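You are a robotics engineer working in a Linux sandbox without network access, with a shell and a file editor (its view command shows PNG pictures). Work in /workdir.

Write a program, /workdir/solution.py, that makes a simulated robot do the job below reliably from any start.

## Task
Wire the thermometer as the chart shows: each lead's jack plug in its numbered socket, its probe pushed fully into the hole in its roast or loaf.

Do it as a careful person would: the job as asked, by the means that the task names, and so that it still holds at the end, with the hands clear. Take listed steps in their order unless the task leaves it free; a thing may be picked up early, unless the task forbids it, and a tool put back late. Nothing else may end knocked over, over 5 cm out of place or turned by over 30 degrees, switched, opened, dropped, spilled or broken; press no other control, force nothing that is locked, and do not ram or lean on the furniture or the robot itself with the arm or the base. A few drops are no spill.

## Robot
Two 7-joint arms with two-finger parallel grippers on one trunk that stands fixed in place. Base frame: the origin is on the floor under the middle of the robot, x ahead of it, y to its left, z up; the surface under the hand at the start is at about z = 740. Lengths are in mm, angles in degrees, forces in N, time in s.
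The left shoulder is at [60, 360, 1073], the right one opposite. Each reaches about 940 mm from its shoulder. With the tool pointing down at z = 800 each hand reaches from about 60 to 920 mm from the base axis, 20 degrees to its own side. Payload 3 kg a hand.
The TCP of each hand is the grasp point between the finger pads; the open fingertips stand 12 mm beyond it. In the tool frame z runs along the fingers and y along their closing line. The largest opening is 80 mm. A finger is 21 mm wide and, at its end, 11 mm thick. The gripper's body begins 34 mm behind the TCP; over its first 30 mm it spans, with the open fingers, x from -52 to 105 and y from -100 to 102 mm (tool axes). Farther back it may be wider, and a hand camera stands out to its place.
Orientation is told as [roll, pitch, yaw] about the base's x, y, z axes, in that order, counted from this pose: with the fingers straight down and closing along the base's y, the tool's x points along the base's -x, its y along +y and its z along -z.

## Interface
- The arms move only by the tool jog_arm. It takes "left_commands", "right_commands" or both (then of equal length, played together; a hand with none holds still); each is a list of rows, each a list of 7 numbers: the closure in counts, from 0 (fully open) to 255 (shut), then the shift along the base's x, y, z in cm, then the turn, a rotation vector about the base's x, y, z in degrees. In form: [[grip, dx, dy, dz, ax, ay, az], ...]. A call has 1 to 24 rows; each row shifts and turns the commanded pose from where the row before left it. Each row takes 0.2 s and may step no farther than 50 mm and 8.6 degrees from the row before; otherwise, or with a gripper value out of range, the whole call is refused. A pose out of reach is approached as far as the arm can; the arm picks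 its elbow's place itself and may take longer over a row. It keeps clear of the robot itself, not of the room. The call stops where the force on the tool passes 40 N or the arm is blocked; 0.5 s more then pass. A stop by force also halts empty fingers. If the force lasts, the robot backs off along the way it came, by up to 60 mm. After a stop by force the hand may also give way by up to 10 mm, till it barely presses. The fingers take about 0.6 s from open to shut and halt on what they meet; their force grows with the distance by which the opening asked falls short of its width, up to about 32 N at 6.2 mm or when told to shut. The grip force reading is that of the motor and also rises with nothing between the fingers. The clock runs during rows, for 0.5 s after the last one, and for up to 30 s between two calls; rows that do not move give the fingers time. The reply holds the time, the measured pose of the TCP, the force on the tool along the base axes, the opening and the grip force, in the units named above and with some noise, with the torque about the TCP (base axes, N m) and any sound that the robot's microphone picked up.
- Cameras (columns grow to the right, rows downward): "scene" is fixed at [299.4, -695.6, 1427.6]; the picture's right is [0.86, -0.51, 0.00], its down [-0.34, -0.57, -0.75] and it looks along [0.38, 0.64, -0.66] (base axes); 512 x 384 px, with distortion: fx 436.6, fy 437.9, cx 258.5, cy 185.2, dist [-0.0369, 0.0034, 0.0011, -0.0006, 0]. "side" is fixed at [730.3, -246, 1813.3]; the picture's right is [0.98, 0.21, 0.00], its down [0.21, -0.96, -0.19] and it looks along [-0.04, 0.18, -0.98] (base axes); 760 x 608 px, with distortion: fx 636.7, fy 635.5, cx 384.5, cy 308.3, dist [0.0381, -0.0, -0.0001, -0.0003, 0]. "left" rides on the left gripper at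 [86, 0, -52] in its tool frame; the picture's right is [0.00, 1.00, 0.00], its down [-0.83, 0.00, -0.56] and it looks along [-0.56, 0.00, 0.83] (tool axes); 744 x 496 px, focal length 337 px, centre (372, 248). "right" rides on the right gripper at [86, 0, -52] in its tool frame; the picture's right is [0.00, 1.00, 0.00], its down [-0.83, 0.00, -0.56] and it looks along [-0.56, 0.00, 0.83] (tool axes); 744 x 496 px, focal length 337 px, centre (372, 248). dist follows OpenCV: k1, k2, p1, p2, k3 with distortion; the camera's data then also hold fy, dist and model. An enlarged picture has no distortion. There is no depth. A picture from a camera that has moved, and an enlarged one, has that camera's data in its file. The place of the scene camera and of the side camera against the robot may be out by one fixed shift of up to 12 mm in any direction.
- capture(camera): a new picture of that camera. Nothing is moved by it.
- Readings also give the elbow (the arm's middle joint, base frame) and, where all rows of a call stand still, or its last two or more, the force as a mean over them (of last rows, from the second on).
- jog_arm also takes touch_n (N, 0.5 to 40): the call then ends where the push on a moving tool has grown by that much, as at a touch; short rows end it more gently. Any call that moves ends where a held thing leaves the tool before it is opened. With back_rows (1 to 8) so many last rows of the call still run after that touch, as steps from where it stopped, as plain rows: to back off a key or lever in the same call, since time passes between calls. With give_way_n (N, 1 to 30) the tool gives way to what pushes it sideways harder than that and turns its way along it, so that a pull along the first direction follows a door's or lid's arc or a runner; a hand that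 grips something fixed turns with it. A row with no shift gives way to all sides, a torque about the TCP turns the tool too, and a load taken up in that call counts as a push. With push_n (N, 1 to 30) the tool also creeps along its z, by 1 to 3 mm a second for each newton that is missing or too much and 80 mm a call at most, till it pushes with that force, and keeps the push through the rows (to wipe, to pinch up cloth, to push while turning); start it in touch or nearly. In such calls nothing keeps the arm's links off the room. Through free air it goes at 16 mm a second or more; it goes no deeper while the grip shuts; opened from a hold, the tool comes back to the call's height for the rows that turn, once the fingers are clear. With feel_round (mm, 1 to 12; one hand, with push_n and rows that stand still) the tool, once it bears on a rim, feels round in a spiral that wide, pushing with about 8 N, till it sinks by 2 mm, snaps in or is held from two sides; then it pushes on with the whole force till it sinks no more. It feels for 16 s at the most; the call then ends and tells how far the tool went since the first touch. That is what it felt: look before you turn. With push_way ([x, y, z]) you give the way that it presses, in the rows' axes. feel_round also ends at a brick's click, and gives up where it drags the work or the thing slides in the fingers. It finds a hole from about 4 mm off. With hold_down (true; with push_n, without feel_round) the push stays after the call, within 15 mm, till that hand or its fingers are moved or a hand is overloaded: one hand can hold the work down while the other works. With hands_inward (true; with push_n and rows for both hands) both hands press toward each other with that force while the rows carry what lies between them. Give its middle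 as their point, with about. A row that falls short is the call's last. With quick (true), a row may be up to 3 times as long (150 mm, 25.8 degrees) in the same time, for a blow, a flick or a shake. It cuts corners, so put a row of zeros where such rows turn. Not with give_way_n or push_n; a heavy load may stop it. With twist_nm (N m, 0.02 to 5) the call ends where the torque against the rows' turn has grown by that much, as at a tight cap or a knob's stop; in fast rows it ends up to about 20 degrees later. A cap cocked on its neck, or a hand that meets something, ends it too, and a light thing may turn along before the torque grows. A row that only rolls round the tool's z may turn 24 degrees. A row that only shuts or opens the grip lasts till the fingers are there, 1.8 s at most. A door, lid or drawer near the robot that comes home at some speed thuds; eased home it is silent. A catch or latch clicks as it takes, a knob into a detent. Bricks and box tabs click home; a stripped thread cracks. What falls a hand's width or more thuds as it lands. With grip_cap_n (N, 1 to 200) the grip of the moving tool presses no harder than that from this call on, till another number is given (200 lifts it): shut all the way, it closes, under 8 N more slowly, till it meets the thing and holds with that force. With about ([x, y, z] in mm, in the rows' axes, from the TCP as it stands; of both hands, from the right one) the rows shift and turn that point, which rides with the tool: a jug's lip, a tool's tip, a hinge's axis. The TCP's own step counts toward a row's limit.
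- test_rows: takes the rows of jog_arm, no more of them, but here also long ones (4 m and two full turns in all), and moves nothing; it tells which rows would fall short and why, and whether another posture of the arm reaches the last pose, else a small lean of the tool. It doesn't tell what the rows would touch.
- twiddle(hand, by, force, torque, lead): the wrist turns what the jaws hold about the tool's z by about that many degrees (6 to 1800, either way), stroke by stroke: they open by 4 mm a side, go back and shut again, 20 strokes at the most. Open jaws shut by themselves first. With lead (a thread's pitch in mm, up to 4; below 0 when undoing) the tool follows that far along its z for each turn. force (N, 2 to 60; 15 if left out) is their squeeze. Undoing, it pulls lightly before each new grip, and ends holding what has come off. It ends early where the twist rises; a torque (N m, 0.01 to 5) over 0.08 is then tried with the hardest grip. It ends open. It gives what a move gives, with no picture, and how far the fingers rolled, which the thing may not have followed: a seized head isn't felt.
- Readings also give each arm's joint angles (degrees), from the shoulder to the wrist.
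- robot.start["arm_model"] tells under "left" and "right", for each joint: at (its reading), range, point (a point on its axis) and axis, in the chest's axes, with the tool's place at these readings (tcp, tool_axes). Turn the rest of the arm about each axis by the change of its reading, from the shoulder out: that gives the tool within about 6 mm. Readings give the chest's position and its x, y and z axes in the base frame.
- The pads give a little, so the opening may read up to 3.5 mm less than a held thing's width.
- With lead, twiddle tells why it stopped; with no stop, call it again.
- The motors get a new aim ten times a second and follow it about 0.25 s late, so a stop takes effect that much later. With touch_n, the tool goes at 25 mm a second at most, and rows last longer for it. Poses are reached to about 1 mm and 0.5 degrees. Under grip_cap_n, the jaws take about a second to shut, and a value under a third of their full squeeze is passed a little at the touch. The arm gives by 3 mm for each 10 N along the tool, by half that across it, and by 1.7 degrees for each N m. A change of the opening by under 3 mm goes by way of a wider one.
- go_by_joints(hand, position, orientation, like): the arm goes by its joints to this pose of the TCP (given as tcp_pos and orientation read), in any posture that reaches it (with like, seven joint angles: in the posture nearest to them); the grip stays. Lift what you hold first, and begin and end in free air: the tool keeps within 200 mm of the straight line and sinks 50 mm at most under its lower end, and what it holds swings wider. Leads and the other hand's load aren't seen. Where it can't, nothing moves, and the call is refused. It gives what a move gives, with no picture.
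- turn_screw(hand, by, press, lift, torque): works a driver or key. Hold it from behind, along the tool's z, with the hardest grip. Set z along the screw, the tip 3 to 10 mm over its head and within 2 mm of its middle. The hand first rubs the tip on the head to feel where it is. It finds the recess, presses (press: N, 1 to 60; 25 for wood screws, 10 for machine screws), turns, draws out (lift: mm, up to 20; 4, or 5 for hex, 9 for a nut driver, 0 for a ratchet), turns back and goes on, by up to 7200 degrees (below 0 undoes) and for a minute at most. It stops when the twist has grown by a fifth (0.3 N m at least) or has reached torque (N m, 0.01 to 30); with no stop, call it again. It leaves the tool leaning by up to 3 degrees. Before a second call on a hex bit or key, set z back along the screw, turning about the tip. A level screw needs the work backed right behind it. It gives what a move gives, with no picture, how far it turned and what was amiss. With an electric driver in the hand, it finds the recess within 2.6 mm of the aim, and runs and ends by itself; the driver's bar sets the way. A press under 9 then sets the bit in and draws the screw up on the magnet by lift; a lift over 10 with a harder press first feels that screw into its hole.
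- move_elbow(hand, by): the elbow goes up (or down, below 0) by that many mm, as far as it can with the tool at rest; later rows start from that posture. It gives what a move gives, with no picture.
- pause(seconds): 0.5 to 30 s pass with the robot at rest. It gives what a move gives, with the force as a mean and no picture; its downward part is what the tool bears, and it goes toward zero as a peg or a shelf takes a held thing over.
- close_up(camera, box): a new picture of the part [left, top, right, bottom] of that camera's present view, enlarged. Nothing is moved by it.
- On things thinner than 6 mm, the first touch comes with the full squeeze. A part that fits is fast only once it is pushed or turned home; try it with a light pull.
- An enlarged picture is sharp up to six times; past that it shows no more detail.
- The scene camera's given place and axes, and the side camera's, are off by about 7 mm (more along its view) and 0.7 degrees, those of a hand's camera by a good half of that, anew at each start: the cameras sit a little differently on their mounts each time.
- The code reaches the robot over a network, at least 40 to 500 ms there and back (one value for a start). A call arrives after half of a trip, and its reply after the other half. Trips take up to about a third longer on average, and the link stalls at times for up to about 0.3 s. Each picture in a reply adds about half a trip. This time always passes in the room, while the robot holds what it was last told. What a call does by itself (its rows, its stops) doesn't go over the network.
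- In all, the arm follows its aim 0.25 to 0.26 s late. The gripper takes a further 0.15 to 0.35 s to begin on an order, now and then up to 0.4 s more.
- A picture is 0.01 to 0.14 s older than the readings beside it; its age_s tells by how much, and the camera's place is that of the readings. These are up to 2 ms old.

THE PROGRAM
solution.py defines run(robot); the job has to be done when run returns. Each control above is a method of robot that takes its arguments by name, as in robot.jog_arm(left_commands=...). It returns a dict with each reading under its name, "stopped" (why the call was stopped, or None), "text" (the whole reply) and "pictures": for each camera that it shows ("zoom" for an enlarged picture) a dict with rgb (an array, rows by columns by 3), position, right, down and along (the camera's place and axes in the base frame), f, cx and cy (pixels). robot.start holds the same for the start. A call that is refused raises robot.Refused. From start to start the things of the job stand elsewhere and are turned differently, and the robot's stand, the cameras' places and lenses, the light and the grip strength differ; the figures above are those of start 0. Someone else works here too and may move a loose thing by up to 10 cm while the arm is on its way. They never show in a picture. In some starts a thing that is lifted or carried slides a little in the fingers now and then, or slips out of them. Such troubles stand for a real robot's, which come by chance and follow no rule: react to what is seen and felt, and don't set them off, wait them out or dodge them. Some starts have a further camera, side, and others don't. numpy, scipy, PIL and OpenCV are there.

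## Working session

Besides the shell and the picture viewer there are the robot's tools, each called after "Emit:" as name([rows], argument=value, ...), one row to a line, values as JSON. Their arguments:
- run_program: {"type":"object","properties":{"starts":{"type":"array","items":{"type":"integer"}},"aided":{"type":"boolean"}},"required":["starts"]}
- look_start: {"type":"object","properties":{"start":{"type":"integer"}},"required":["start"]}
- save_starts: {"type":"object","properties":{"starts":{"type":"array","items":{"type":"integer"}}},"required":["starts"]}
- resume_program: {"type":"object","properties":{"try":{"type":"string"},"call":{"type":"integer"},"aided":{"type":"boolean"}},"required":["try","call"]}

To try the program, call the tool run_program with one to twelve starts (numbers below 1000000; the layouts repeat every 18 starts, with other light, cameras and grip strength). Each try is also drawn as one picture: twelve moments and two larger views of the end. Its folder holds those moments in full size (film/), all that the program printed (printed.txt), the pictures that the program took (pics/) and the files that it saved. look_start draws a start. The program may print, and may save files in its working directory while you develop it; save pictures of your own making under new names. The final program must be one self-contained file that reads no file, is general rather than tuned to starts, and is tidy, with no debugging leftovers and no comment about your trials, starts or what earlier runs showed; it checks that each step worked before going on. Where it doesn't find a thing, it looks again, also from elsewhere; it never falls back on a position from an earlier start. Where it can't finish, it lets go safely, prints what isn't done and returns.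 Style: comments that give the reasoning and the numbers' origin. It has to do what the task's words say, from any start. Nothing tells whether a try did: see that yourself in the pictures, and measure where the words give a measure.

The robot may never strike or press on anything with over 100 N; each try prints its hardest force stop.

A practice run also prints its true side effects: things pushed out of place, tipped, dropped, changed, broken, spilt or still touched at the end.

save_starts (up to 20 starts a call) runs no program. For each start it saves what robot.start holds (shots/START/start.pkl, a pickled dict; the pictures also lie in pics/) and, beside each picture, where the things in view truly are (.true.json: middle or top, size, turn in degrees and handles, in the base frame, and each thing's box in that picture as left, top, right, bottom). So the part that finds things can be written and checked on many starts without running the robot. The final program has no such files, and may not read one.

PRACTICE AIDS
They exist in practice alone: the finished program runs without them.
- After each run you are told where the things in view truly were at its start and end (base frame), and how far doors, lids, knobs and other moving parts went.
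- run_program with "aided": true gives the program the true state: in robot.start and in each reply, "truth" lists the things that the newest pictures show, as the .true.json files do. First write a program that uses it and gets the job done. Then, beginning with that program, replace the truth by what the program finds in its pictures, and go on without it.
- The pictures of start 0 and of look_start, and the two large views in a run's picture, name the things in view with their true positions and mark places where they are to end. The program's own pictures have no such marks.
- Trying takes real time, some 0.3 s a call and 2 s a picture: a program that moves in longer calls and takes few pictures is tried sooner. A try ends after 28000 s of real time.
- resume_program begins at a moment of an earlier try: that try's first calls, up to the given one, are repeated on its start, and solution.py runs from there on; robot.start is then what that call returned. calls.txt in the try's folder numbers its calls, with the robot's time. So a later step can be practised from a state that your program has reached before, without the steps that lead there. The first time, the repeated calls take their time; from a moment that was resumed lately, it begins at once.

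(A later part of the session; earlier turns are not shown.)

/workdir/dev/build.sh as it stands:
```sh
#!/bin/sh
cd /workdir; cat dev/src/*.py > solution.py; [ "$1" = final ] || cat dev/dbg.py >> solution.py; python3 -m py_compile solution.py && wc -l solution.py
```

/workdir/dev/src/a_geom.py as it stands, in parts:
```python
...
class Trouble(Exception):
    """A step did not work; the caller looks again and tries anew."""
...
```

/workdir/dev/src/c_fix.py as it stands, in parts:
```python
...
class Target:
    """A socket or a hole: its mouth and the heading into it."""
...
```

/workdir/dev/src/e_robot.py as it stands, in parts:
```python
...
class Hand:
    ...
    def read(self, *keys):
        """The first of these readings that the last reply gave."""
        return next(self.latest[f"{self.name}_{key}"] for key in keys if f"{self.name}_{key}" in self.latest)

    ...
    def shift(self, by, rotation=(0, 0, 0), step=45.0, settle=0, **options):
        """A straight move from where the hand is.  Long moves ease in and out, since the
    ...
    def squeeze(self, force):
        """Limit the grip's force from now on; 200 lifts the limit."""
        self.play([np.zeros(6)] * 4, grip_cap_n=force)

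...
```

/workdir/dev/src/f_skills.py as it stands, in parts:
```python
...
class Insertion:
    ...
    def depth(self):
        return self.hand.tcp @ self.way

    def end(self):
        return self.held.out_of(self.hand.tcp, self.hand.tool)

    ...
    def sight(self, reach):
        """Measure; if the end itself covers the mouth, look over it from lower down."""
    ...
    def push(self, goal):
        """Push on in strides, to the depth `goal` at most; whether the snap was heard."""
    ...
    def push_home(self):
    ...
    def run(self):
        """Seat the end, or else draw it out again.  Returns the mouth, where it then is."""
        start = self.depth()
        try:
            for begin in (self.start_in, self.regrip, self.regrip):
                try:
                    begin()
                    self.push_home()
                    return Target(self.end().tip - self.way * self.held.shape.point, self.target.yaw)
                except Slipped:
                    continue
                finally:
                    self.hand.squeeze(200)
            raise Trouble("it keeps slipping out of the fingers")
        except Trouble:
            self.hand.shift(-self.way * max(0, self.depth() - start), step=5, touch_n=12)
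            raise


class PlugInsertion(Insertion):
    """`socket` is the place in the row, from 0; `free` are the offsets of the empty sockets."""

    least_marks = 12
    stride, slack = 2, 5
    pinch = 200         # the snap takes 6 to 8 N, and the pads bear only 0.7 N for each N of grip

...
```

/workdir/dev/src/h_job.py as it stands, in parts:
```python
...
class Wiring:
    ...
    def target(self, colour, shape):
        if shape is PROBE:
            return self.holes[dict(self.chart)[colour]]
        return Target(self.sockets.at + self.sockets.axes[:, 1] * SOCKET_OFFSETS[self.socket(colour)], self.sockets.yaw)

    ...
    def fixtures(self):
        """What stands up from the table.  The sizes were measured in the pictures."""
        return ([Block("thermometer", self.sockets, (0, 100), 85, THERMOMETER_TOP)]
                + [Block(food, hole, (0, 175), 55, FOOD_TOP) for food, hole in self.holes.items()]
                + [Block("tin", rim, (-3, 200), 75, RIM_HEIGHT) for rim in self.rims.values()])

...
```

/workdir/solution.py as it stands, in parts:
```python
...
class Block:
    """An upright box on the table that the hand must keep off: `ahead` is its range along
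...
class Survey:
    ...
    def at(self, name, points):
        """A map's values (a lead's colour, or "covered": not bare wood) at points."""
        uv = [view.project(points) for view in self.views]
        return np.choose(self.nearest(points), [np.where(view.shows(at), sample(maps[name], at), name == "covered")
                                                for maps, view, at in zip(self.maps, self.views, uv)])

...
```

```bash
cd /workdir && sed -n 300,322p runs/047_start125/log.txt | cut -c1-240; grep -n "def touch_down" -A22 solution.py; grep -n "def close_at" -A32 solution.py; grep -h "passed its limit" runs/0[34]*/log.txt | cut -c1-200 | tail -30
```

```text
[278] park>aim_camera l 7 g 0 [6.9 14.1 100.6] [0 27 0] -> [643.1 290.4 1003.1] [0 12 0] F [0.1 0.2 -0.3] w 80.1 T [743 -8 788] 91
[280] LOOSE blue probe [595 -199] -125 c0; yellow probe [540 301] 103 c0; green probe [693 331] 99 c0; red plug [538 192] 102 c61; red probe [659 -340] -77 c0; 
[280] CHOOSE red plug
[280] STEP move red plug cost 1.5 r 1.9 [551.7 131.2 752.5] [564.7 71.6 755.5] [570.6 125.5 787.5]
[281] test []
[282] lay_aside>come_down l 15 g 222 [-91.4 -159.2 -103.1] [11 -9 102] -> [550.1 130.8 899.7] [0 0 103] F [-0.3 -0.6 0.1] w 9.7 T [539 194 747] 90
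[283] come_down><genexpr> l 24 g 222 [1.5 0.4 -115.9] touch=6 -> [554.1 131.8 783.1] [0 0 102] F [0 0.6 0.2] w 9.7 T [539 194 747] 90
[284] come_down><genexpr> l 6 g 222 [0.2 0 -13.3] touch=6 -> [554 131.1 770.4] [0 0 102] F [-0.1 0.3 -0.6] w 9.7 T [539 194 747] 90
[286] close_at>touch_down l 24 g 222 [0 0 -14.1] touch=3 -> [553.2 131 756.8] [0 0 102] F [-0.5 0.1 0.4] w 9.7 T [539 194 747] 90
[287] close_at>touch_down l 15 g 222 [0 0 -8.8] touch=3 -> [554.7 132.2 752.5] [0 0 102] F [0.4 -1 0.9] w 9.7 row 11 passed its limit at 40 N (the readings ar T [539 194 747] 90
[288] close_at>open_to l 2 g 255 [0 0 0] -> [554.6 132.3 752.5] [0 0 102] F [-0.1 -0 0.2] w 2.7 T [539 194 747] 90
[289] lay_aside>carry l 6 g 255 [10.1 -60.7 3 ] touch=8 -> [564.8 70.5 754.4] [0 0 102] F [0 -0.2 -0.8] w 2.7 T [548 133 747] 88
[290] lay_aside>carry l 4 g 255 [-0.1 1.1 33.1] touch=8 -> [563 70 787.7] [0 0 102] F [0.5 0.3 0 ] w 2.7 T [551 128 755] 55
[291] lay_aside>carry l 6 g 255 [4.6 28.5 -0.2] [0 0 -21] touch=8 -> [568.9 99.8 787.6] [0 0 82] F [-0.3 0.2 -0.7] w 2.7 T [572 158 755] 56
[292] lay_aside>carry l 6 g 255 [1.7 25.7 -0.1] [0 0 -22] touch=8 -> [570.7 125.8 788.2] [0 0 60] F [0.4 0.1 0 ] w 2.7 T [594 178 755] 55
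[293] lay_aside>set_down l 9 g 255 [0 0 -32.7] touch=4 -> [571.5 125.5 756.3] [0 0 60] F [0 -0.5 -0.1] w 2.7 T [600 183 747] 88
[294] lay_aside>open_to l 2 g 216 [0 0 0] -> [571.4 125.5 756.3] [0 0 60] F [0.1 -0 0.3] w 12.4 T [598 184 747] 90
[295] park>open_to l 2 g 187 [0 0 0] -> [571.4 125.5 756.2] [0 0 60] F [-0.1 0.1 -0.2] w 21.6 T [598 184 747] 90
[296] park_both>park l 8 g 187 [-10 0 143.8] -> [561.1 126.1 899.5] [0 0 60] F [-0.5 -0.4 0.2] w 21.6 T [598 184 747] 90
[297] park>aim_camera l 11 g 0 [82.2 165 101.8] [-6 11 -60] -> [643.5 289.9 1000.1] [0 12 0] F [0.4 -0.9 0.3] w 79.7 T [598 184 747] 90
[298] park>aim_camera r 2 g 0 [-0.9 1.2 0.6] -> [641.7 -267.7 1002.5] [0 12 0] F [0.3 0 -0.7] w 79.9 T [598 184 747] 90
[300] LOOSE blue probe [597 -214] -139 c0; yellow probe [545 284] 78 c0; green probe [694 332] 102 c0; red plug [595 182] 64 c0; red probe [662 -337] -77 c0; 
[300] CHOOSE red plug
934:def touch_down(hand, depth):
935-    """Down till the hand bears on something, at most `depth`; the height reached."""
936-    hand.shift(-UP * depth, step=0.6, touch_n=3)
937-    return hand.tcp[2]
938-
939-
940-def cable_beside(view, colour, radius, at, yaw):
941-    """Whether another lead lies so near a body that fingers closing at `at` would gather it."""
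942-    across = radius + np.arange(6)
943-    ground = np.r_[at[:2], TABLE + 2] + grid(np.arange(-10, 11, 2), np.r_[across, -across], [0]) @ frame(yaw).T
944-    return sum(sample(tint(view.rgb, other), view.project(ground)).sum() for other in COLOURS if other != colour) > 10
945-
946-
947-def close_at(hand, floor, leeway, over_cable):
948-    """Down till the fingertips touch, which on the bare table is at the height `floor` (to
949-    1.5 mm), and shut them: if need be so far above it that they pass over a cable (3.8 mm)."""
950-    above = touch_down(hand, hand.tcp[2] - floor + 5) - floor
951-    if above > leeway:
952-        raise Awkward("a finger landed on something")
953-    if over_cable:
954-        hand.shift(UP * (4.5 if above < 2 else 1), settle=1)
955-    hand.open_to(0)
956-
947:def close_at(hand, floor, leeway, over_cable):
948-    """Down till the fingertips touch, which on the bare table is at the height `floor` (to
949-    1.5 mm), and shut them: if need be so far above it that they pass over a cable (3.8 mm)."""
950-    above = touch_down(hand, hand.tcp[2] - floor + 5) - floor
951-    if above > leeway:
952-        raise Awkward("a finger landed on something")
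953-    if over_cable:
954-        hand.shift(UP * (4.5 if above < 2 else 1), settle=1)
955-    hand.open_to(0)
956-
957-
958-def grasp(hand, end):
959-    """Close the fingers on a lying end; its likely pose in the tool frame."""
960-    hand.grip = hand.counts(open_for(end.shape.radius))
961-    come_down(hand, *grasp_pose(end), 45)
962-
963-    # Close in on it by its own picture: it may have been moved, and the arm is only good to 2 mm.
964-    hover = 14
965-    for reach, spread in [(14, (5, 6, 1.5, 6, 4))] + [(4, (2, 3, 1.5, 3, 3))] * 4:
966-        view = hand.look_at(end.at, 330)
967-        end, quality = fit_end(view, end, spread, reach, finger_mask(view, hand.opening))
968-        if quality < 0.4:
969-            raise NotThere("it is not where it was seen")
970-        tcp, tool = grasp_pose(end)
971-        off, twist = tcp + UP * hover - view.tcp, turn_between(view.tool, tool)
972-        ahead, left, up = off @ frame(end.yaw)
973-        if abs(ahead) < 2 and abs(left) < 1.2 and abs(up) < 5 and np.linalg.norm(twist) < 3:
974-            break
975-        if hand.shift(off, twist, step=5, settle=2, touch_n=6)["stopped"]:
976-            raise Awkward("the hand met something above it")
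977-
978-    if tcp[2] > FINGERTIPS_DOWN:
979-        touch_down(hand, view.tcp[2] - tcp[2])
[413] rake>touch_down r 21 g 250 [0 0 -21] touch=3 -> [702.8 -216.2 754.3] [0 -23 0] F [-0.8 0 0.4] w 0.8 row 17 passed its limit at 40 N (the readings ar T [675 -275 748] 90
[214] rake>touch_down r 21 g 250 [0 0 -21] touch=3 -> [682.6 -184.7 755 ] [0 -23 0] F [0 0.8 -0.8] w 2.7 row 18 passed its limit at 40 N (the readings ar T [666 -219 747] 90
[679] _push>push l 8 g 255 [4.1 -2.9 0 ] -> [797 172 798.4] [-1 -19 -37] F [-0.2 -0.6 0.9] w 12.6 row 5 passed its limit at 40 N (the readings are T [822 152 792] 93
[689] _push>push l 8 g 255 [4.1 -2.9 0 ] -> [801.2 169.7 801.8] [0 -20 -37] F [0 0.1 0.1] w 12.8 row 4 passed its limit at 40 N (the readings are T [827 150 796] 93
[506] close_at>touch_down l 7 g 188 [0 0 -4.1] touch=3 -> [632.2 314.8 754.3] [0 -16 64] F [-1.2 -0.8 0 ] w 21.5 row 4 passed its limit at 40 N (the readings are T [644 341 747] 90
[1081] close_at>touch_down r 24 g 194 [0 0 -14] touch=3 -> [541.8 -292.9 755.7] [0 -25 -85] F [1.3 -0.1 0.3] w 19.1 row 23 passed its limit at 40 N (the readings ar T [541 -304 747] 90
[667] come_down><genexpr> l 24 g 250 [2.2 0.8 -112.3] touch=6 -> [744 52 883] [0 -23 -5] F [0.8 -1.1 0.2] w 0.7 row 6 passed its limit at 40 N (the readings are T [719 81 787] 93
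[287] close_at>touch_down l 15 g 222 [0 0 -8.8] touch=3 -> [554.7 132.2 752.5] [0 0 102] F [0.4 -1 0.9] w 9.7 row 11 passed its limit at 40 N (the readings ar T [539 194 747] 90
```

```bash
cd /workdir && python3 - <<'E'
p='dev/src/f_skills.py'
s=open(p).read()
old='''                    begin()
                    self.push_home()
                    return Target(self.end().tip - self.way * self.held.shape.point, self.target.yaw)
                except Slipped:
                    continue
                finally:
                    self.hand.squeeze(200)
            raise Trouble("it keeps slipping out of the fingers")
        except Trouble:
            self.hand.shift(-self.way * max(0, self.depth() - start), step=5, touch_n=12)
            raise
'''
new='''                    begin()
                    self.push_home()
                    break
                except Slipped:
                    continue
                finally:
                    self.hand.squeeze(200)
            else:
                raise Trouble("it keeps slipping out of the fingers")
        except Trouble:
            self.hand.shift(-self.way * max(0, self.depth() - start), step=5, touch_n=12)
            raise
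        # The snap comes up to 1.5 mm before the stop, and the arm gives another mm under the
        # push.  Whatever is over only moves the work along.
        with contextlib.suppress(Slipped):      # the snap holds it by now
            self.hand.shift(self.way * 2.5, step=0.7, settle=2)
        return Target(self.end().tip - self.way * self.held.shape.point, self.target.yaw)
'''
assert s.count(old)==1
open(p,'w').write(s.replace(old,new))
E
awk 'length>120{print FILENAME":"FNR": "$0}' dev/src/*.py
```

```text
dev/src/f_skills.py:317:         self.target = Target(self.target.at + self.way * ((self.end().tip - self.target.at) @ self.way), self.target.yaw)
dev/src/h_job.py:155:                                         self.target(colour, shape).at[2] + shape.radius) for colour, shape in self.seated]
dev/src/h_job.py:167:             survey, loose = max(((survey, [end for end in ends if end.key not in self.seated]) for survey, ends in seen),
```

```bash
cd /workdir && sed -n 314,319p dev/src/f_skills.py; sed -n 140,182p dev/src/h_job.py
```

```text
    def touching_face(self):
        """The point is on the face: take its depth over into the target, and return the hand's."""
        self.target = Target(self.target.at + self.way * ((self.end().tip - self.target.at) @ self.way), self.target.yaw)
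        return self.depth()

        return Target(self.sockets.at + self.sockets.axes[:, 1] * SOCKET_OFFSETS[self.socket(colour)], self.sockets.yaw)

    def at_home(self, colour, shape):
        mouth = self.target(colour, shape)
        return End(colour, shape, mouth.at - mouth.axes[:, 0] * shape.body / 2, mouth.axes)

    def fixtures(self):
        """What stands up from the table.  The sizes were measured in the pictures."""
        return ([Block("thermometer", self.sockets, (0, 100), 85, THERMOMETER_TOP)]
                + [Block(food, hole, (0, 175), 55, FOOD_TOP) for food, hole in self.holes.items()]
                + [Block("tin", rim, (-3, 200), 75, RIM_HEIGHT) for rim in self.rims.values()])

    def blocks(self):
        """The fixtures and the seated ends, with the stiff start of their cables."""
        return self.fixtures() + [Block("end", self.target(colour, shape), (-shape.body - 16, 0), shape.radius,
                                        self.target(colour, shape).at[2] + shape.radius) for colour, shape in self.seated]

    def survey(self):
        """The layout, from the first vantage that shows every end, or else the most."""
        seen, self.seated = [], set()
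        for vantage in VANTAGES:
            self.park_both(vantage)
            survey = Survey([hand.look() for hand in self.hands.values()], self.fixtures(),
                            [self.at_home(*key) for key in self.snapped])
            self.seated |= {end.key for end in survey.seated}
            seen.append((survey, [end for colour in COLOURS for end in survey.find(
                colour, [shape for shape in (PLUG, PROBE) if (colour, shape) not in self.seated], self.doubted)]))
            survey, loose = max(((survey, [end for end in ends if end.key not in self.seated]) for survey, ends in seen),
                                key=lambda sight: len(sight[1]))
            if len(self.seated) + len(loose) == len(ENDS):
                break
        if len(seen) > 1:
            self.park_both()
        self.unseen = self.snapped - self.seated - {end.key for end in loose}
        self.seated |= self.unseen
        return Layout(survey, loose, self.blocks(), self.missed)

    # ---- choosing

    def hands_for(self, y):
        return [self.hands[name] for name in (HANDS if y > self.middle else HANDS[::-1])]

    def moving(self, layout, end, ground=None):
```

```bash
cd /workdir && python3 - <<'E'
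def sub(p,old,new):
    s=open(p).read(); assert s.count(old)==1,(p,old); open(p,'w').write(s.replace(old,new))
sub('dev/src/f_skills.py','''        self.target = Target(self.target.at + self.way * ((self.end().tip - self.target.at) @ self.way), self.target.yaw)
''','''        beyond = (self.end().tip - self.target.at) @ self.way
        self.target = Target(self.target.at + self.way * beyond, self.target.yaw)
''')
sub('dev/src/h_job.py','''        return self.fixtures() + [Block("end", self.target(colour, shape), (-shape.body - 16, 0), shape.radius,
                                        self.target(colour, shape).at[2] + shape.radius) for colour, shape in self.seated]
''','''        mouths = [(self.target(colour, shape), shape) for colour, shape in self.seated]
        return self.fixtures() + [Block("end", mouth, (-shape.body - 16, 0), shape.radius, mouth.at[2] + shape.radius)
                                  for mouth, shape in mouths]
''')
sub('dev/src/h_job.py','''            survey, loose = max(((survey, [end for end in ends if end.key not in self.seated]) for survey, ends in seen),
                                key=lambda sight: len(sight[1]))
''','''            sights = [(survey, [end for end in ends if end.key not in self.seated]) for survey, ends in seen]
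            survey, loose = max(sights, key=lambda sight: len(sight[1]))
''')
E
sh dev/build.sh final; awk 'length>120' solution.py | wc -l; diff dev/final_v1.py solution.py; cp solution.py dev/final_v2.py; grep -n -i "truth\|open(\|pickle\|debug" solution.py
```

```text
1888 solution.py
0
1204c1204,1205
<         self.target = Target(self.target.at + self.way * ((self.end().tip - self.target.at) @ self.way), self.target.yaw)
---
>         beyond = (self.end().tip - self.target.at) @ self.way
>         self.target = Target(self.target.at + self.way * beyond, self.target.yaw)
1307c1308
<                     return Target(self.end().tip - self.way * self.held.shape.point, self.target.yaw)
---
>                     break
1312c1313,1314
<             raise Trouble("it keeps slipping out of the fingers")
---
>             else:
>                 raise Trouble("it keeps slipping out of the fingers")
1315a1318,1322
>         # The snap comes up to 1.5 mm before the stop, and the arm gives another mm under the
>         # push.  Whatever is over only moves the work along.
>         with contextlib.suppress(Slipped):      # the snap holds it by now
>             self.hand.shift(self.way * 2.5, step=0.7, settle=2)
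>         return Target(self.end().tip - self.way * self.held.shape.point, self.target.yaw)
1679,1680c1686,1688
<         return self.fixtures() + [Block("end", self.target(colour, shape), (-shape.body - 16, 0), shape.radius,
<                                         self.target(colour, shape).at[2] + shape.radius) for colour, shape in self.seated]
---
>         mouths = [(self.target(colour, shape), shape) for colour, shape in self.seated]
>         return self.fixtures() + [Block("end", mouth, (-shape.body - 16, 0), shape.radius, mouth.at[2] + shape.radius)
>                                   for mouth, shape in mouths]
1692,1693c1700,1701
<             survey, loose = max(((survey, [end for end in ends if end.key not in self.seated]) for survey, ends in seen),
<                                 key=lambda sight: len(sight[1]))
---
>             sights = [(survey, [end for end in ends if end.key not in self.seated]) for survey, ends in seen]
>             survey, loose = max(sights, key=lambda sight: len(sight[1]))
```

Emit:
run_program(starts=[180,181,182,183,184,185,186,187,188,189,190,191], aided=false)

```text
start 180: the program ran to its end; ended at 1081 s after 583 calls; force stops 0; side effects: none; picture: runs/048_start180/film.png
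truly, at the start (base frame, mm): blue probe lead middle [671.0, -105.0, 742.0]; blue jack plug middle [672.0, 166.0, 746.0], turned -179.0 degrees; blue probe middle [675.0, -401.0, 747.0], turned -1.0 degrees; yellow probe lead middle [606.0, 49.0, 743.0]; yellow jack plug middle [569.0, -220.0, 746.0], turned -103.0 degrees; yellow probe middle [647.0, 341.0, 747.0], turned -9.0 degrees; green probe lead middle [662.0, -2.0, 744.0]; green jack plug middle [693.0, -263.0, 746.0], turned 169.0 degrees; green probe middle [600.0, 286.0, 747.0], turned 3.0 degrees; red probe lead middle [565.0, -77.0, 742.0]; red jack plug middle [543.0, 193.0, 746.0], turned -174.0 degrees; red probe middle [588.0, -372.0, 747.0], turned 4.0 degrees; pork roast middle [854.0, -253.0, 782.0], turned -101.0 degrees; meat loaf middle [830.0, -391.0, 780.0], turned -101.0 degrees; beef roast middle [846.0, 302.0, 786.0], turned -84.0 degrees; roasting tin middle [843.0, -322.0, 749.0], turned -101.0 degrees
truly, at the end (base frame, mm): blue probe lead middle [649.0, -70.0, 756.0]; blue jack plug middle [753.0, 15.0, 788.0], turned -48.0 degrees; blue probe middle [772.0, -237.0, 785.0], turned -101.0 degrees; yellow probe lead middle [631.0, 24.0, 759.0]; yellow jack plug middle [754.0, -23.0, 788.0], turned -89.0 degrees; yellow probe middle [783.0, 155.0, 785.0], turned -83.0 degrees; green probe lead middle [657.0, 81.0, 764.0]; green jack plug middle [754.0, -61.0, 788.0], turned -104.0 degrees; green probe middle [767.0, 294.0, 785.0], turned -84.0 degrees; red probe lead middle [626.0, -193.0, 759.0]; red jack plug middle [755.0, -99.0, 788.0], turned -8.0 degrees; red probe middle [748.0, -373.0, 785.0], turned 77.0 degrees; meat loaf middle [833.0, -390.0, 780.0], turned -101.0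 degrees; beef roast middle [848.0, 302.0, 786.0], turned -84.0 degrees; pork roast middle [855.0, -252.0, 782.0], turned -101.0 degrees; bread loaf middle [872.0, 164.0, 794.0], turned -84.0 degrees
green plug: the fingers closed to 1.4 mm
green plug: a finger landed on something
All four leads are wired.

start 181: the program ran to its end; ended at 1065 s after 537 calls; force stops 0; side effects: none; picture: runs/048_start181/film.png
truly, at the start (base frame, mm): blue probe lead middle [651.0, -66.0, 743.0]; blue jack plug middle [644.0, 199.0, 746.0], turned 172.0 degrees; blue probe middle [663.0, -355.0, 747.0], turned -10.0 degrees; yellow probe lead middle [540.0, 63.0, 742.0]; yellow jack plug middle [532.0, -207.0, 746.0], turned 180.0 degrees; yellow probe middle [551.0, 359.0, 747.0], turned -3.0 degrees; green probe lead middle [690.0, 83.0, 742.0]; green jack plug middle [716.0, -187.0, 746.0], turned -173.0 degrees; green probe middle [668.0, 377.0, 747.0], turned -4.0 degrees; red probe lead middle [659.0, 54.0, 743.0]; red jack plug middle [711.0, 318.0, 746.0], turned 174.0 degrees; red probe middle [614.0, -237.0, 747.0], turned -11.0 degrees; beef roast middle [835.0, 332.0, 786.0], turned -91.0 degrees; bread loaf middle [841.0, 192.0, 794.0], turned -91.0 degrees; pork roast middle [848.0, -185.0, 782.0], turned -88.0 degrees; meat loaf middle [856.0, -325.0, 780.0], turned -88.0 degrees
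truly, at the end (base frame, mm): blue probe lead middle [609.0, -95.0, 759.0]; blue jack plug middle [723.0, 59.0, 788.0], turned -32.0 degrees; blue probe middle [765.0, -188.0, 785.0], turned -88.0 degrees; yellow probe lead middle [597.0, 86.0, 760.0]; yellow jack plug middle [727.0, 21.0, 788.0], turned -114.0 degrees; yellow probe middle [759.0, 192.0, 785.0], turned -91.0 degrees; green probe lead middle [632.0, 139.0, 761.0]; green jack plug middle [732.0, -16.0, 788.0], turned -83.0 degrees; green probe middle [754.0, 333.0, 785.0], turned -91.0 degrees; red probe lead middle [649.0, -140.0, 762.0]; red jack plug middle [736.0, -54.0, 788.0], turned -83.0 degrees; red probe middle [771.0, -329.0, 785.0], turned -88.0 degrees; beef roast middle [836.0, 332.0, 786.0], turned -91.0 degrees; bread loaf middle [848.0, 191.0, 794.0], turned -91.0 degrees; meat loaf middle [858.0, -325.0, 780.0], turned -88.0 degrees; pork roast middle [850.0, -185.0, 782.0], turned -88.0 degrees
All four leads are wired.

start 182: the program ran to its end; ended at 1215 s after 543 calls; force stops 0; side effects: none; picture: runs/048_start182/film.png
truly, at the start (base frame, mm): blue probe lead middle [642.0, 82.0, 743.0]; blue jack plug middle [644.0, 354.0, 746.0], turned -179.0 degrees; blue probe middle [633.0, -213.0, 747.0], turned -89.0 degrees; yellow probe lead middle [571.0, 109.0, 742.0]; yellow jack plug middle [559.0, -162.0, 746.0], turned 179.0 degrees; yellow probe middle [584.0, 405.0, 747.0], turned -3.0 degrees; green probe lead middle [701.0, 127.0, 742.0]; green jack plug middle [706.0, -143.0, 746.0], turned -177.0 degrees; green probe middle [696.0, 423.0, 747.0], turned 0.0 degrees; red probe lead middle [628.0, -88.0, 742.0]; red jack plug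 middle [582.0, 179.0, 746.0], turned -167.0 degrees; red probe middle [679.0, -379.0, 747.0], turned 9.0 degrees; pork roast middle [832.0, -135.0, 782.0], turned -87.0 degrees; meat loaf middle [841.0, -275.0, 780.0], turned -87.0 degrees; roasting tin middle [838.0, -205.0, 749.0], turned -87.0 degrees; bread loaf middle [838.0, 244.0, 794.0], turned -88.0 degrees
truly, at the end (base frame, mm): blue probe lead middle [645.0, 10.0, 762.0]; blue jack plug middle [758.0, 109.0, 788.0], turned -83.0 degrees; blue probe middle [750.0, -140.0, 785.0], turned -87.0 degrees; yellow probe lead middle [628.0, 105.0, 758.0]; yellow jack plug middle [762.0, 71.0, 788.0], turned -113.0 degrees; yellow probe middle [750.0, 239.0, 785.0], turned 92.0 degrees; green probe lead middle [668.0, 170.0, 759.0]; green jack plug middle [767.0, 34.0, 788.0], turned 88.0 degrees; green probe middle [746.0, 381.0, 785.0], turned -88.0 degrees; red probe lead middle [644.0, -118.0, 759.0]; red jack plug middle [771.0, -4.0, 788.0], turned -84.0 degrees; red probe middle [757.0, -279.0, 785.0], turned 93.0 degrees; beef roast middle [828.0, 383.0, 786.0], turned -88.0 degrees; bread loaf middle [839.0, 243.0, 794.0], turned -88.0 degrees; meat loaf middle [844.0, -275.0, 780.0], turned -87.0 degrees; pork roast middle [834.0, -135.0, 782.0], turned -87.0 degrees
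All four leads are wired.

start 183: the program ran to its end; ended at 942 s after 514 calls; force stops 0; side effects: none; picture: runs/048_start183/film.png
truly, at the start (base frame, mm): blue probe lead middle [646.0, -23.0, 742.0]; blue jack plug middle [640.0, 248.0, 746.0], turned -177.0 degrees; blue probe middle [654.0, -319.0, 747.0], turned 1.0 degrees; yellow probe lead middle [595.0, 62.0, 742.0]; yellow jack plug middle [583.0, -208.0, 746.0], turned 179.0 degrees; yellow probe middle [610.0, 358.0, 747.0], turned -4.0 degrees; green probe lead middle [689.0, 56.0, 742.0]; green jack plug middle [680.0, -214.0, 746.0], turned 180.0 degrees; green probe middle [699.0, 352.0, 747.0], turned -3.0 degrees; red probe lead middle [563.0, -19.0, 742.0]; red jack plug middle [577.0, 252.0, 746.0], turned 179.0 degrees; red probe middle [549.0, -315.0, 747.0], turned -4.0 degrees; beef roast middle [826.0, 348.0, 786.0], turned -86.0 degrees; small trussed chicken middle [628.0, 574.0, 785.0], turned -90.0 degrees; bread loaf middle [842.0, 209.0, 794.0], turned -86.0 degrees
truly, at the end (base frame, mm): blue probe lead middle [623.0, -50.0, 759.0]; blue jack plug middle [756.0, 67.0, 788.0], turned 80.0 degrees; blue probe middle [773.0, -189.0, 785.0], turned -91.0 degrees; yellow probe lead middle [609.0, 95.0, 764.0]; yellow jack plug middle [756.0, 29.0, 788.0], turned 179.0 degrees; yellow probe middle [758.0, 202.0, 785.0], turned -79.0 degrees; green probe lead middle [658.0, 126.0, 761.0]; green jack plug middle [756.0, -9.0, 788.0], turned 94.0 degrees; green probe middle [746.0, 344.0, 785.0], turned -87.0 degrees; red probe lead middle [637.0, -159.0, 760.0]; red jack plug middle [756.0, -47.0, 788.0], turned -33.0 degrees; red probe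 middle [773.0, -329.0, 785.0], turned -91.0 degrees; beef roast middle [828.0, 348.0, 786.0], turned -87.0 degrees; bread loaf middle [847.0, 208.0, 794.0], turned -86.0 degrees; meat loaf middle [860.0, -330.0, 780.0], turned -91.0 degrees; pork roast middle [857.0, -190.0, 782.0], turned -91.0 degrees
All four leads are wired.

start 184: the program ran to its end; ended at 1018 s after 536 calls; force stops 0; side effects: none; picture: runs/048_start184/film.png
truly, at the start (base frame, mm): blue probe lead middle [671.0, 29.0, 743.0]; blue jack plug middle [635.0, 296.0, 746.0], turned -79.0 degrees; blue probe middle [680.0, -267.0, 747.0], turned 1.0 degrees; yellow probe lead middle [574.0, 184.0, 742.0]; yellow jack plug middle [547.0, -86.0, 746.0], turned 176.0 degrees; yellow probe middle [605.0, 478.0, 747.0], turned -7.0 degrees; green probe lead middle [651.0, 129.0, 742.0]; green jack plug middle [664.0, -141.0, 746.0], turned -178.0 degrees; green probe middle [649.0, 425.0, 747.0], turned 2.0 degrees; red probe lead middle [645.0, 175.0, 743.0]; red jack plug middle [709.0, 437.0, 746.0], turned 173.0 degrees; red probe middle [612.0, -113.0, 747.0], turned 7.0 degrees; pork roast middle [835.0, -91.0, 782.0], turned -97.0 degrees; meat loaf middle [822.0, -230.0, 780.0], turned -97.0 degrees; roasting tin middle [830.0, -161.0, 749.0], turned -97.0 degrees; grey thermometer middle [804.0, 108.0, 804.0], turned -92.0 degrees
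truly, at the end (base frame, mm): blue probe lead middle [672.0, 29.0, 755.0]; blue jack plug middle [747.0, 169.0, 788.0], turned 64.0 degrees; blue probe middle [754.0, -81.0, 785.0], turned -96.0 degrees; yellow probe lead middle [615.0, 190.0, 759.0]; yellow jack plug middle [745.0, 131.0, 788.0], turned 119.0 degrees; yellow probe middle [775.0, 300.0, 785.0], turned -84.0 degrees; green probe lead middle [639.0, 242.0, 761.0]; green jack plug middle [743.0, 93.0, 788.0], turned -93.0 degrees; green probe middle [761.0, 440.0, 785.0], turned -86.0 degrees; red probe lead middle [627.0, -30.0, 759.0]; red jack plug middle [741.0, 55.0, 788.0], turned 55.0 degrees; red probe middle [739.0, -220.0, 785.0], turned 84.0 degrees; meat loaf middle [825.0, -230.0, 780.0], turned -97.0 degrees; beef roast middle [843.0, 446.0, 786.0], turned -86.0 degrees; pork roast middle [838.0, -91.0, 782.0], turned -97.0 degrees; bread loaf middle [865.0, 307.0, 794.0], turned -86.0 degrees
All four leads are wired.

start 185: the program ran to its end; ended at 1046 s after 516 calls; force stops 0; side effects: none; picture: runs/048_start185/film.png
truly, at the start (base frame, mm): blue probe lead middle [625.0, 55.0, 742.0]; blue jack plug middle [622.0, 325.0, 746.0], turned -177.0 degrees; blue probe middle [633.0, -241.0, 747.0], turned 0.0 degrees; yellow probe lead middle [548.0, -2.0, 742.0]; yellow jack plug middle [532.0, -273.0, 746.0], turned 178.0 degrees; yellow probe middle [567.0, 293.0, 747.0], turned -5.0 degrees; green probe lead middle [664.0, 52.0, 742.0]; green jack plug middle [665.0, -219.0, 746.0], turned -178.0 degrees; green probe middle [663.0, 348.0, 747.0], turned -1.0 degrees; red probe lead middle [635.0, -75.0, 743.0]; red jack plug middle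 [618.0, 196.0, 746.0], turned -89.0 degrees; red probe middle [648.0, -371.0, 747.0], turned 2.0 degrees; small trussed chicken middle [628.0, 574.0, 785.0], turned -90.0 degrees; beef roast middle [844.0, 357.0, 786.0], turned -82.0 degrees
truly, at the end (base frame, mm): blue probe lead middle [648.0, -20.0, 757.0]; blue jack plug middle [755.0, 68.0, 788.0], turned -92.0 degrees; blue probe middle [740.0, -187.0, 785.0], turned 93.0 degrees; yellow probe lead middle [631.0, 89.0, 759.0]; yellow jack plug middle [755.0, 30.0, 788.0], turned -99.0 degrees; yellow probe middle [793.0, 208.0, 785.0], turned -81.0 degrees; green probe lead middle [654.0, 135.0, 761.0]; green jack plug middle [755.0, -8.0, 788.0], turned 94.0 degrees; green probe middle [767.0, 345.0, 785.0], turned -81.0 degrees; red probe lead middle [642.0, -140.0, 760.0]; red jack plug middle [755.0, -46.0, 788.0], turned -89.0 degrees; red probe middle [746.0, -327.0, 785.0], turned -87.0 degrees; meat loaf middle [833.0, -322.0, 780.0], turned -87.0 degrees; pork roast middle [825.0, -182.0, 782.0], turned -87.0 degrees; beef roast middle [848.0, 357.0, 786.0], turned -82.0 degrees; roasting tin middle [828.0, -252.0, 749.0], turned -87.0 degrees
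All four leads are wired.

start 186: the program ran to its end; ended at 1007 s after 551 calls; force stops 0; side effects: none; picture: runs/048_start186/film.png
truly, at the start (base frame, mm): blue probe lead middle [643.0, -60.0, 743.0]; blue jack plug middle [633.0, 210.0, 746.0], turned -177.0 degrees; blue probe middle [670.0, -354.0, 747.0], turned 3.0 degrees; yellow probe lead middle [608.0, 81.0, 742.0]; yellow jack plug middle [624.0, -189.0, 746.0], turned -174.0 degrees; yellow probe middle [592.0, 377.0, 747.0], turned 2.0 degrees; green probe lead middle [646.0, -19.0, 742.0]; green jack plug middle [634.0, -287.0, 746.0], turned -176.0 degrees; green probe middle [672.0, 274.0, 747.0], turned -6.0 degrees; red probe lead middle [583.0, -85.0, 742.0]; red jack plug middle [580.0, 186.0, 746.0], turned -177.0 degrees; red probe middle [587.0, -381.0, 747.0], turned 0.0 degrees; meat loaf middle [838.0, -313.0, 780.0], turned -88.0 degrees; pork roast middle [830.0, -173.0, 782.0], turned -88.0 degrees; roasting tin middle [835.0, -243.0, 749.0], turned -88.0 degrees; grey thermometer middle [815.0, 8.0, 804.0], turned -91.0 degrees
truly, at the end (base frame, mm): blue probe lead middle [628.0, -65.0, 758.0]; blue jack plug middle [779.0, 68.0, 788.0], turned -80.0 degrees; blue probe middle [748.0, -177.0, 785.0], turned -88.0 degrees; yellow probe lead middle [628.0, 88.0, 762.0]; yellow jack plug middle [778.0, 30.0, 788.0], turned -96.0 degrees; yellow probe middle [770.0, 193.0, 785.0], turned -85.0 degrees; green probe lead middle [651.0, 131.0, 764.0]; green jack plug middle [775.0, -8.0, 788.0], turned 86.0 degrees; green probe middle [753.0, 332.0, 785.0], turned -86.0 degrees; red probe lead middle [626.0, -163.0, 761.0]; red jack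 plug middle [772.0, -46.0, 788.0], turned -93.0 degrees; red probe middle [754.0, -316.0, 785.0], turned -88.0 degrees; beef roast middle [835.0, 338.0, 786.0], turned -86.0 degrees; meat loaf middle [841.0, -313.0, 780.0], turned -88.0 degrees; pork roast middle [833.0, -173.0, 782.0], turned -88.0 degrees; bread loaf middle [860.0, 200.0, 794.0], turned -86.0 degrees
All four leads are wired.

start 187: the program ran to its end; ended at 1130 s after 595 calls; force stops 0; side effects: none; picture: runs/048_start187/film.png
truly, at the start (base frame, mm): blue probe lead middle [623.0, 105.0, 742.0]; blue jack plug middle [606.0, 374.0, 746.0], turned -172.0 degrees; blue probe middle [650.0, -189.0, 747.0], turned 3.0 degrees; yellow probe lead middle [542.0, 108.0, 742.0]; yellow jack plug middle [547.0, -163.0, 746.0], turned -177.0 degrees; yellow probe middle [536.0, 404.0, 747.0], turned 0.0 degrees; green probe lead middle [680.0, 108.0, 742.0]; green jack plug middle [683.0, -163.0, 746.0], turned -178.0 degrees; green probe middle [677.0, 404.0, 747.0], turned 0.0 degrees; red probe lead middle [632.0, 20.0, 743.0]; red jack plug middle [660.0, 282.0, 746.0], turned -163.0 degrees; red probe middle [589.0, -271.0, 747.0], turned -10.0 degrees; beef roast middle [820.0, 347.0, 786.0], turned -90.0 degrees; bread loaf middle [826.0, 207.0, 794.0], turned -90.0 degrees; roasting tin middle [824.0, 277.0, 749.0], turned -90.0 degrees; small trussed chicken middle [628.0, 574.0, 785.0], turned -90.0 degrees
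truly, at the end (base frame, mm): blue probe lead middle [665.0, -38.0, 760.0]; blue jack plug middle [754.0, 67.0, 788.0], turned 90.0 degrees; blue probe middle [743.0, -183.0, 785.0], turned -28.0 degrees; yellow probe lead middle [611.0, 85.0, 758.0]; yellow jack plug middle [754.0, 29.0, 788.0], turned 110.0 degrees; yellow probe middle [746.0, 208.0, 785.0], turned -81.0 degrees; green probe lead middle [657.0, 180.0, 756.0]; green jack plug middle [754.0, -9.0, 788.0], turned 46.0 degrees; green probe middle [742.0, 347.0, 785.0], turned -90.0 degrees; red probe lead middle [673.0, -127.0, 762.0]; red jack plug middle [754.0, -47.0, 788.0], turned -91.0 degrees; red probe middle [753.0, -323.0, 785.0], turned 96.0 degrees; beef roast middle [824.0, 347.0, 786.0], turned -90.0 degrees; bread loaf middle [835.0, 207.0, 794.0], turned -90.0 degrees; meat loaf middle [839.0, -315.0, 780.0], turned -85.0 degrees; pork roast middle [827.0, -176.0, 782.0], turned -85.0 degrees
green plug: it caught on something while it was carried
All four leads are wired.

start 188: the program ran to its end; ended at 884 s after 486 calls; force stops 0; side effects: none; picture: runs/048_start188/film.png
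truly, at the start (base frame, mm): blue probe lead middle [647.0, 11.0, 742.0]; blue jack plug middle [650.0, 282.0, 746.0], turned -179.0 degrees; blue probe middle [645.0, -285.0, 747.0], turned -1.0 degrees; yellow probe lead middle [549.0, 6.0, 742.0]; yellow jack plug middle [547.0, -265.0, 746.0], turned 180.0 degrees; yellow probe middle [553.0, 302.0, 747.0], turned -1.0 degrees; green probe lead middle [686.0, -111.0, 742.0]; green jack plug middle [696.0, -382.0, 746.0], turned -176.0 degrees; green probe middle [676.0, 185.0, 747.0], turned 1.0 degrees; red probe lead middle [571.0, -135.0, 742.0]; red jack plug middle [540.0, 134.0, 746.0], turned -85.0 degrees; red probe middle [603.0, -429.0, 747.0], turned 5.0 degrees; meat loaf middle [866.0, -365.0, 780.0], turned -84.0 degrees; pork roast middle [849.0, -227.0, 782.0], turned -84.0 degrees; roasting tin middle [859.0, -296.0, 749.0], turned -84.0 degrees
truly, at the end (base frame, mm): blue probe lead middle [639.0, -78.0, 761.0]; blue jack plug middle [763.0, 14.0, 788.0], turned 95.0 degrees; blue probe middle [767.0, -235.0, 785.0], turned -84.0 degrees; yellow probe lead middle [631.0, 21.0, 760.0]; yellow jack plug middle [767.0, -24.0, 788.0], turned -85.0 degrees; yellow probe middle [760.0, 156.0, 785.0], turned -153.0 degrees; green probe lead middle [672.0, 89.0, 759.0]; green jack plug middle [771.0, -62.0, 788.0], turned 115.0 degrees; green probe middle [768.0, 297.0, 785.0], turned -94.0 degrees; red probe lead middle [659.0, -205.0, 759.0]; red jack plug middle [776.0, -99.0, 788.0], turned -83.0 degrees; red probe middle [781.0, -375.0, 785.0], turned 98.0 degrees; beef roast middle [850.0, 291.0, 786.0], turned -95.0 degrees; bread loaf middle [849.0, 150.0, 794.0], turned -94.0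 degrees; pork roast middle [851.0, -226.0, 782.0], turned -84.0 degrees; meat loaf middle [868.0, -365.0, 780.0], turned -84.0 degrees
All four leads are wired.

start 189: the program ran to its end; ended at 974 s after 500 calls; force stops 0; side effects: none; picture: runs/048_start189/film.png
truly, at the start (base frame, mm): blue probe lead middle [645.0, -9.0, 742.0]; blue jack plug middle [645.0, 255.0, 746.0], turned -167.0 degrees; blue probe middle [648.0, -300.0, 747.0], turned 4.0 degrees; yellow probe lead middle [629.0, 43.0, 743.0]; yellow jack plug middle [665.0, -223.0, 746.0], turned -179.0 degrees; yellow probe middle [632.0, 333.0, 747.0], turned -15.0 degrees; green probe lead middle [694.0, 65.0, 742.0]; green jack plug middle [693.0, -206.0, 746.0], turned -179.0 degrees; green probe middle [697.0, 361.0, 747.0], turned -1.0 degrees; red probe lead middle [558.0, -18.0, 742.0]; red jack plug middle [534.0, 252.0, 746.0], turned -173.0 degrees; red probe middle [584.0, -313.0, 747.0], turned 4.0 degrees; meat loaf middle [844.0, -332.0, 780.0], turned -96.0 degrees; bread loaf middle [844.0, 209.0, 794.0], turned -88.0 degrees; pork roast middle [857.0, -193.0, 782.0], turned -96.0 degrees; beef roast middle [831.0, 349.0, 786.0], turned -88.0 degrees
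truly, at the end (base frame, mm): blue probe lead middle [699.0, -43.0, 760.0]; blue jack plug middle [760.0, 63.0, 788.0], turned -68.0 degrees; blue probe middle [776.0, -183.0, 785.0], turned -98.0 degrees; yellow probe lead middle [622.0, 83.0, 759.0]; yellow jack plug middle [768.0, 26.0, 788.0], turned -85.0 degrees; yellow probe middle [757.0, 204.0, 785.0], turned -87.0 degrees; green probe lead middle [673.0, 130.0, 761.0]; green jack plug middle [776.0, -11.0, 788.0], turned 133.0 degrees; green probe middle [756.0, 345.0, 785.0], turned -88.0 degrees; red probe lead middle [658.0, -133.0, 760.0]; red jack plug middle [784.0, -48.0, 788.0], turned -77.0 degrees; red probe middle [761.0, -322.0, 785.0], turned -97.0 degrees; beef roast middle [838.0, 348.0, 786.0], turned -88.0 degrees; bread loaf middle [846.0, 208.0, 794.0], turned -87.0 degrees; meat loaf middle [847.0, -332.0, 780.0], turned -96.0 degrees; pork roast middle [860.0, -193.0, 782.0], turned -97.0 degrees
All four leads are wired.

start 190: the program ran to its end; ended at 920 s after 502 calls; force stops 0; side effects: none; picture: runs/048_start190/film.png
truly, at the start (base frame, mm): blue probe lead middle [659.0, -19.0, 742.0]; blue jack plug middle [662.0, 252.0, 746.0], turned -179.0 degrees; blue probe middle [657.0, -315.0, 747.0], turned -1.0 degrees; yellow probe lead middle [553.0, 119.0, 742.0]; yellow jack plug middle [535.0, -151.0, 746.0], turned 178.0 degrees; yellow probe middle [573.0, 414.0, 747.0], turned -5.0 degrees; green probe lead middle [679.0, 111.0, 742.0]; green jack plug middle [669.0, -160.0, 746.0], turned 180.0 degrees; green probe middle [690.0, 406.0, 747.0], turned -3.0 degrees; red probe lead middle [569.0, -19.0, 742.0]; red jack plug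 middle [590.0, 251.0, 746.0], turned 178.0 degrees; red probe middle [547.0, -314.0, 747.0], turned -5.0 degrees; pork roast middle [820.0, -126.0, 782.0], turned -90.0 degrees; meat loaf middle [823.0, -266.0, 780.0], turned -90.0 degrees; roasting tin middle [823.0, -196.0, 749.0], turned -90.0 degrees; grey thermometer middle [833.0, 63.0, 804.0], turned -87.0 degrees
truly, at the end (base frame, mm): blue probe lead middle [634.0, -19.0, 759.0]; blue jack plug middle [770.0, 118.0, 788.0], turned 91.0 degrees; blue probe middle [736.0, -126.0, 785.0], turned -90.0 degrees; yellow probe lead middle [624.0, 115.0, 758.0]; yellow jack plug middle [772.0, 79.0, 788.0], turned -130.0 degrees; yellow probe middle [739.0, 245.0, 785.0], turned -80.0 degrees; green probe lead middle [659.0, 183.0, 760.0]; green jack plug middle [774.0, 41.0, 788.0], turned 90.0 degrees; green probe middle [738.0, 384.0, 785.0], turned -90.0 degrees; red probe lead middle [635.0, -100.0, 758.0]; red jack plug middle [775.0, 4.0, 788.0], turned -88.0 degrees; red probe middle [737.0, -266.0, 785.0], turned 92.0 degrees; beef roast middle [820.0, 384.0, 786.0], turned -90.0 degrees; meat loaf middle [824.0, -266.0, 780.0], turned -90.0 degrees; bread loaf middle [829.0, 244.0, 794.0], turned -91.0 degrees; pork roast middle [821.0, -126.0, 782.0], turned -90.0 degrees
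All four leads are wired.

start 191: the program ran to its end; ended at 1052 s after 519 calls; force stops 1, the hardest at 40 N; side effects: none; picture: runs/048_start191/film.png
truly, at the start (base frame, mm): blue probe lead middle [650.0, 39.0, 742.0]; blue jack plug middle [644.0, 310.0, 746.0], turned -177.0 degrees; blue probe middle [657.0, -257.0, 747.0], turned 0.0 degrees; yellow probe lead middle [616.0, 107.0, 742.0]; yellow jack plug middle [626.0, -164.0, 746.0], turned -177.0 degrees; yellow probe middle [605.0, 403.0, 747.0], turned 1.0 degrees; green probe lead middle [684.0, 20.0, 742.0]; green jack plug middle [693.0, -250.0, 746.0], turned -176.0 degrees; green probe middle [675.0, 316.0, 747.0], turned 1.0 degrees; red probe lead middle [578.0, -60.0, 742.0]; red jack plug middle [602.0, 210.0, 746.0], turned 175.0 degrees; red probe middle [548.0, -355.0, 747.0], turned -7.0 degrees; bread loaf middle [841.0, 208.0, 794.0], turned -84.0 degrees; beef roast middle [818.0, 346.0, 786.0], turned -84.0 degrees; roasting tin middle [831.0, 277.0, 749.0], turned -84.0 degrees; grey thermometer middle [809.0, 16.0, 804.0], turned -86.0 degrees
truly, at the end (base frame, mm): blue probe lead middle [640.0, -7.0, 763.0]; blue jack plug middle [744.0, 68.0, 788.0], turned -84.0 degrees; blue probe middle [778.0, -182.0, 785.0], turned -99.0 degrees; yellow probe lead middle [605.0, 91.0, 760.0]; yellow jack plug middle [748.0, 30.0, 788.0], turned -98.0 degrees; yellow probe middle [757.0, 198.0, 785.0], turned -83.0 degrees; green probe lead middle [651.0, 121.0, 762.0]; green jack plug middle [751.0, -8.0, 788.0], turned 29.0 degrees; green probe middle [741.0, 336.0, 785.0], turned -126.0 degrees; red probe lead middle [632.0, -139.0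, 757.0]; red jack plug middle [754.0, -46.0, 788.0], turned 80.0 degrees; red probe middle [755.0, -320.0, 785.0], turned -100.0 degrees; beef roast middle [823.0, 346.0, 786.0], turned -83.0 degrees; bread loaf middle [846.0, 208.0, 794.0], turned -84.0 degrees; meat loaf middle [841.0, -334.0, 780.0], turned -99.0 degrees; pork roast middle [862.0, -195.0, 782.0], turned -99.0 degrees
All four leads are wired.
```

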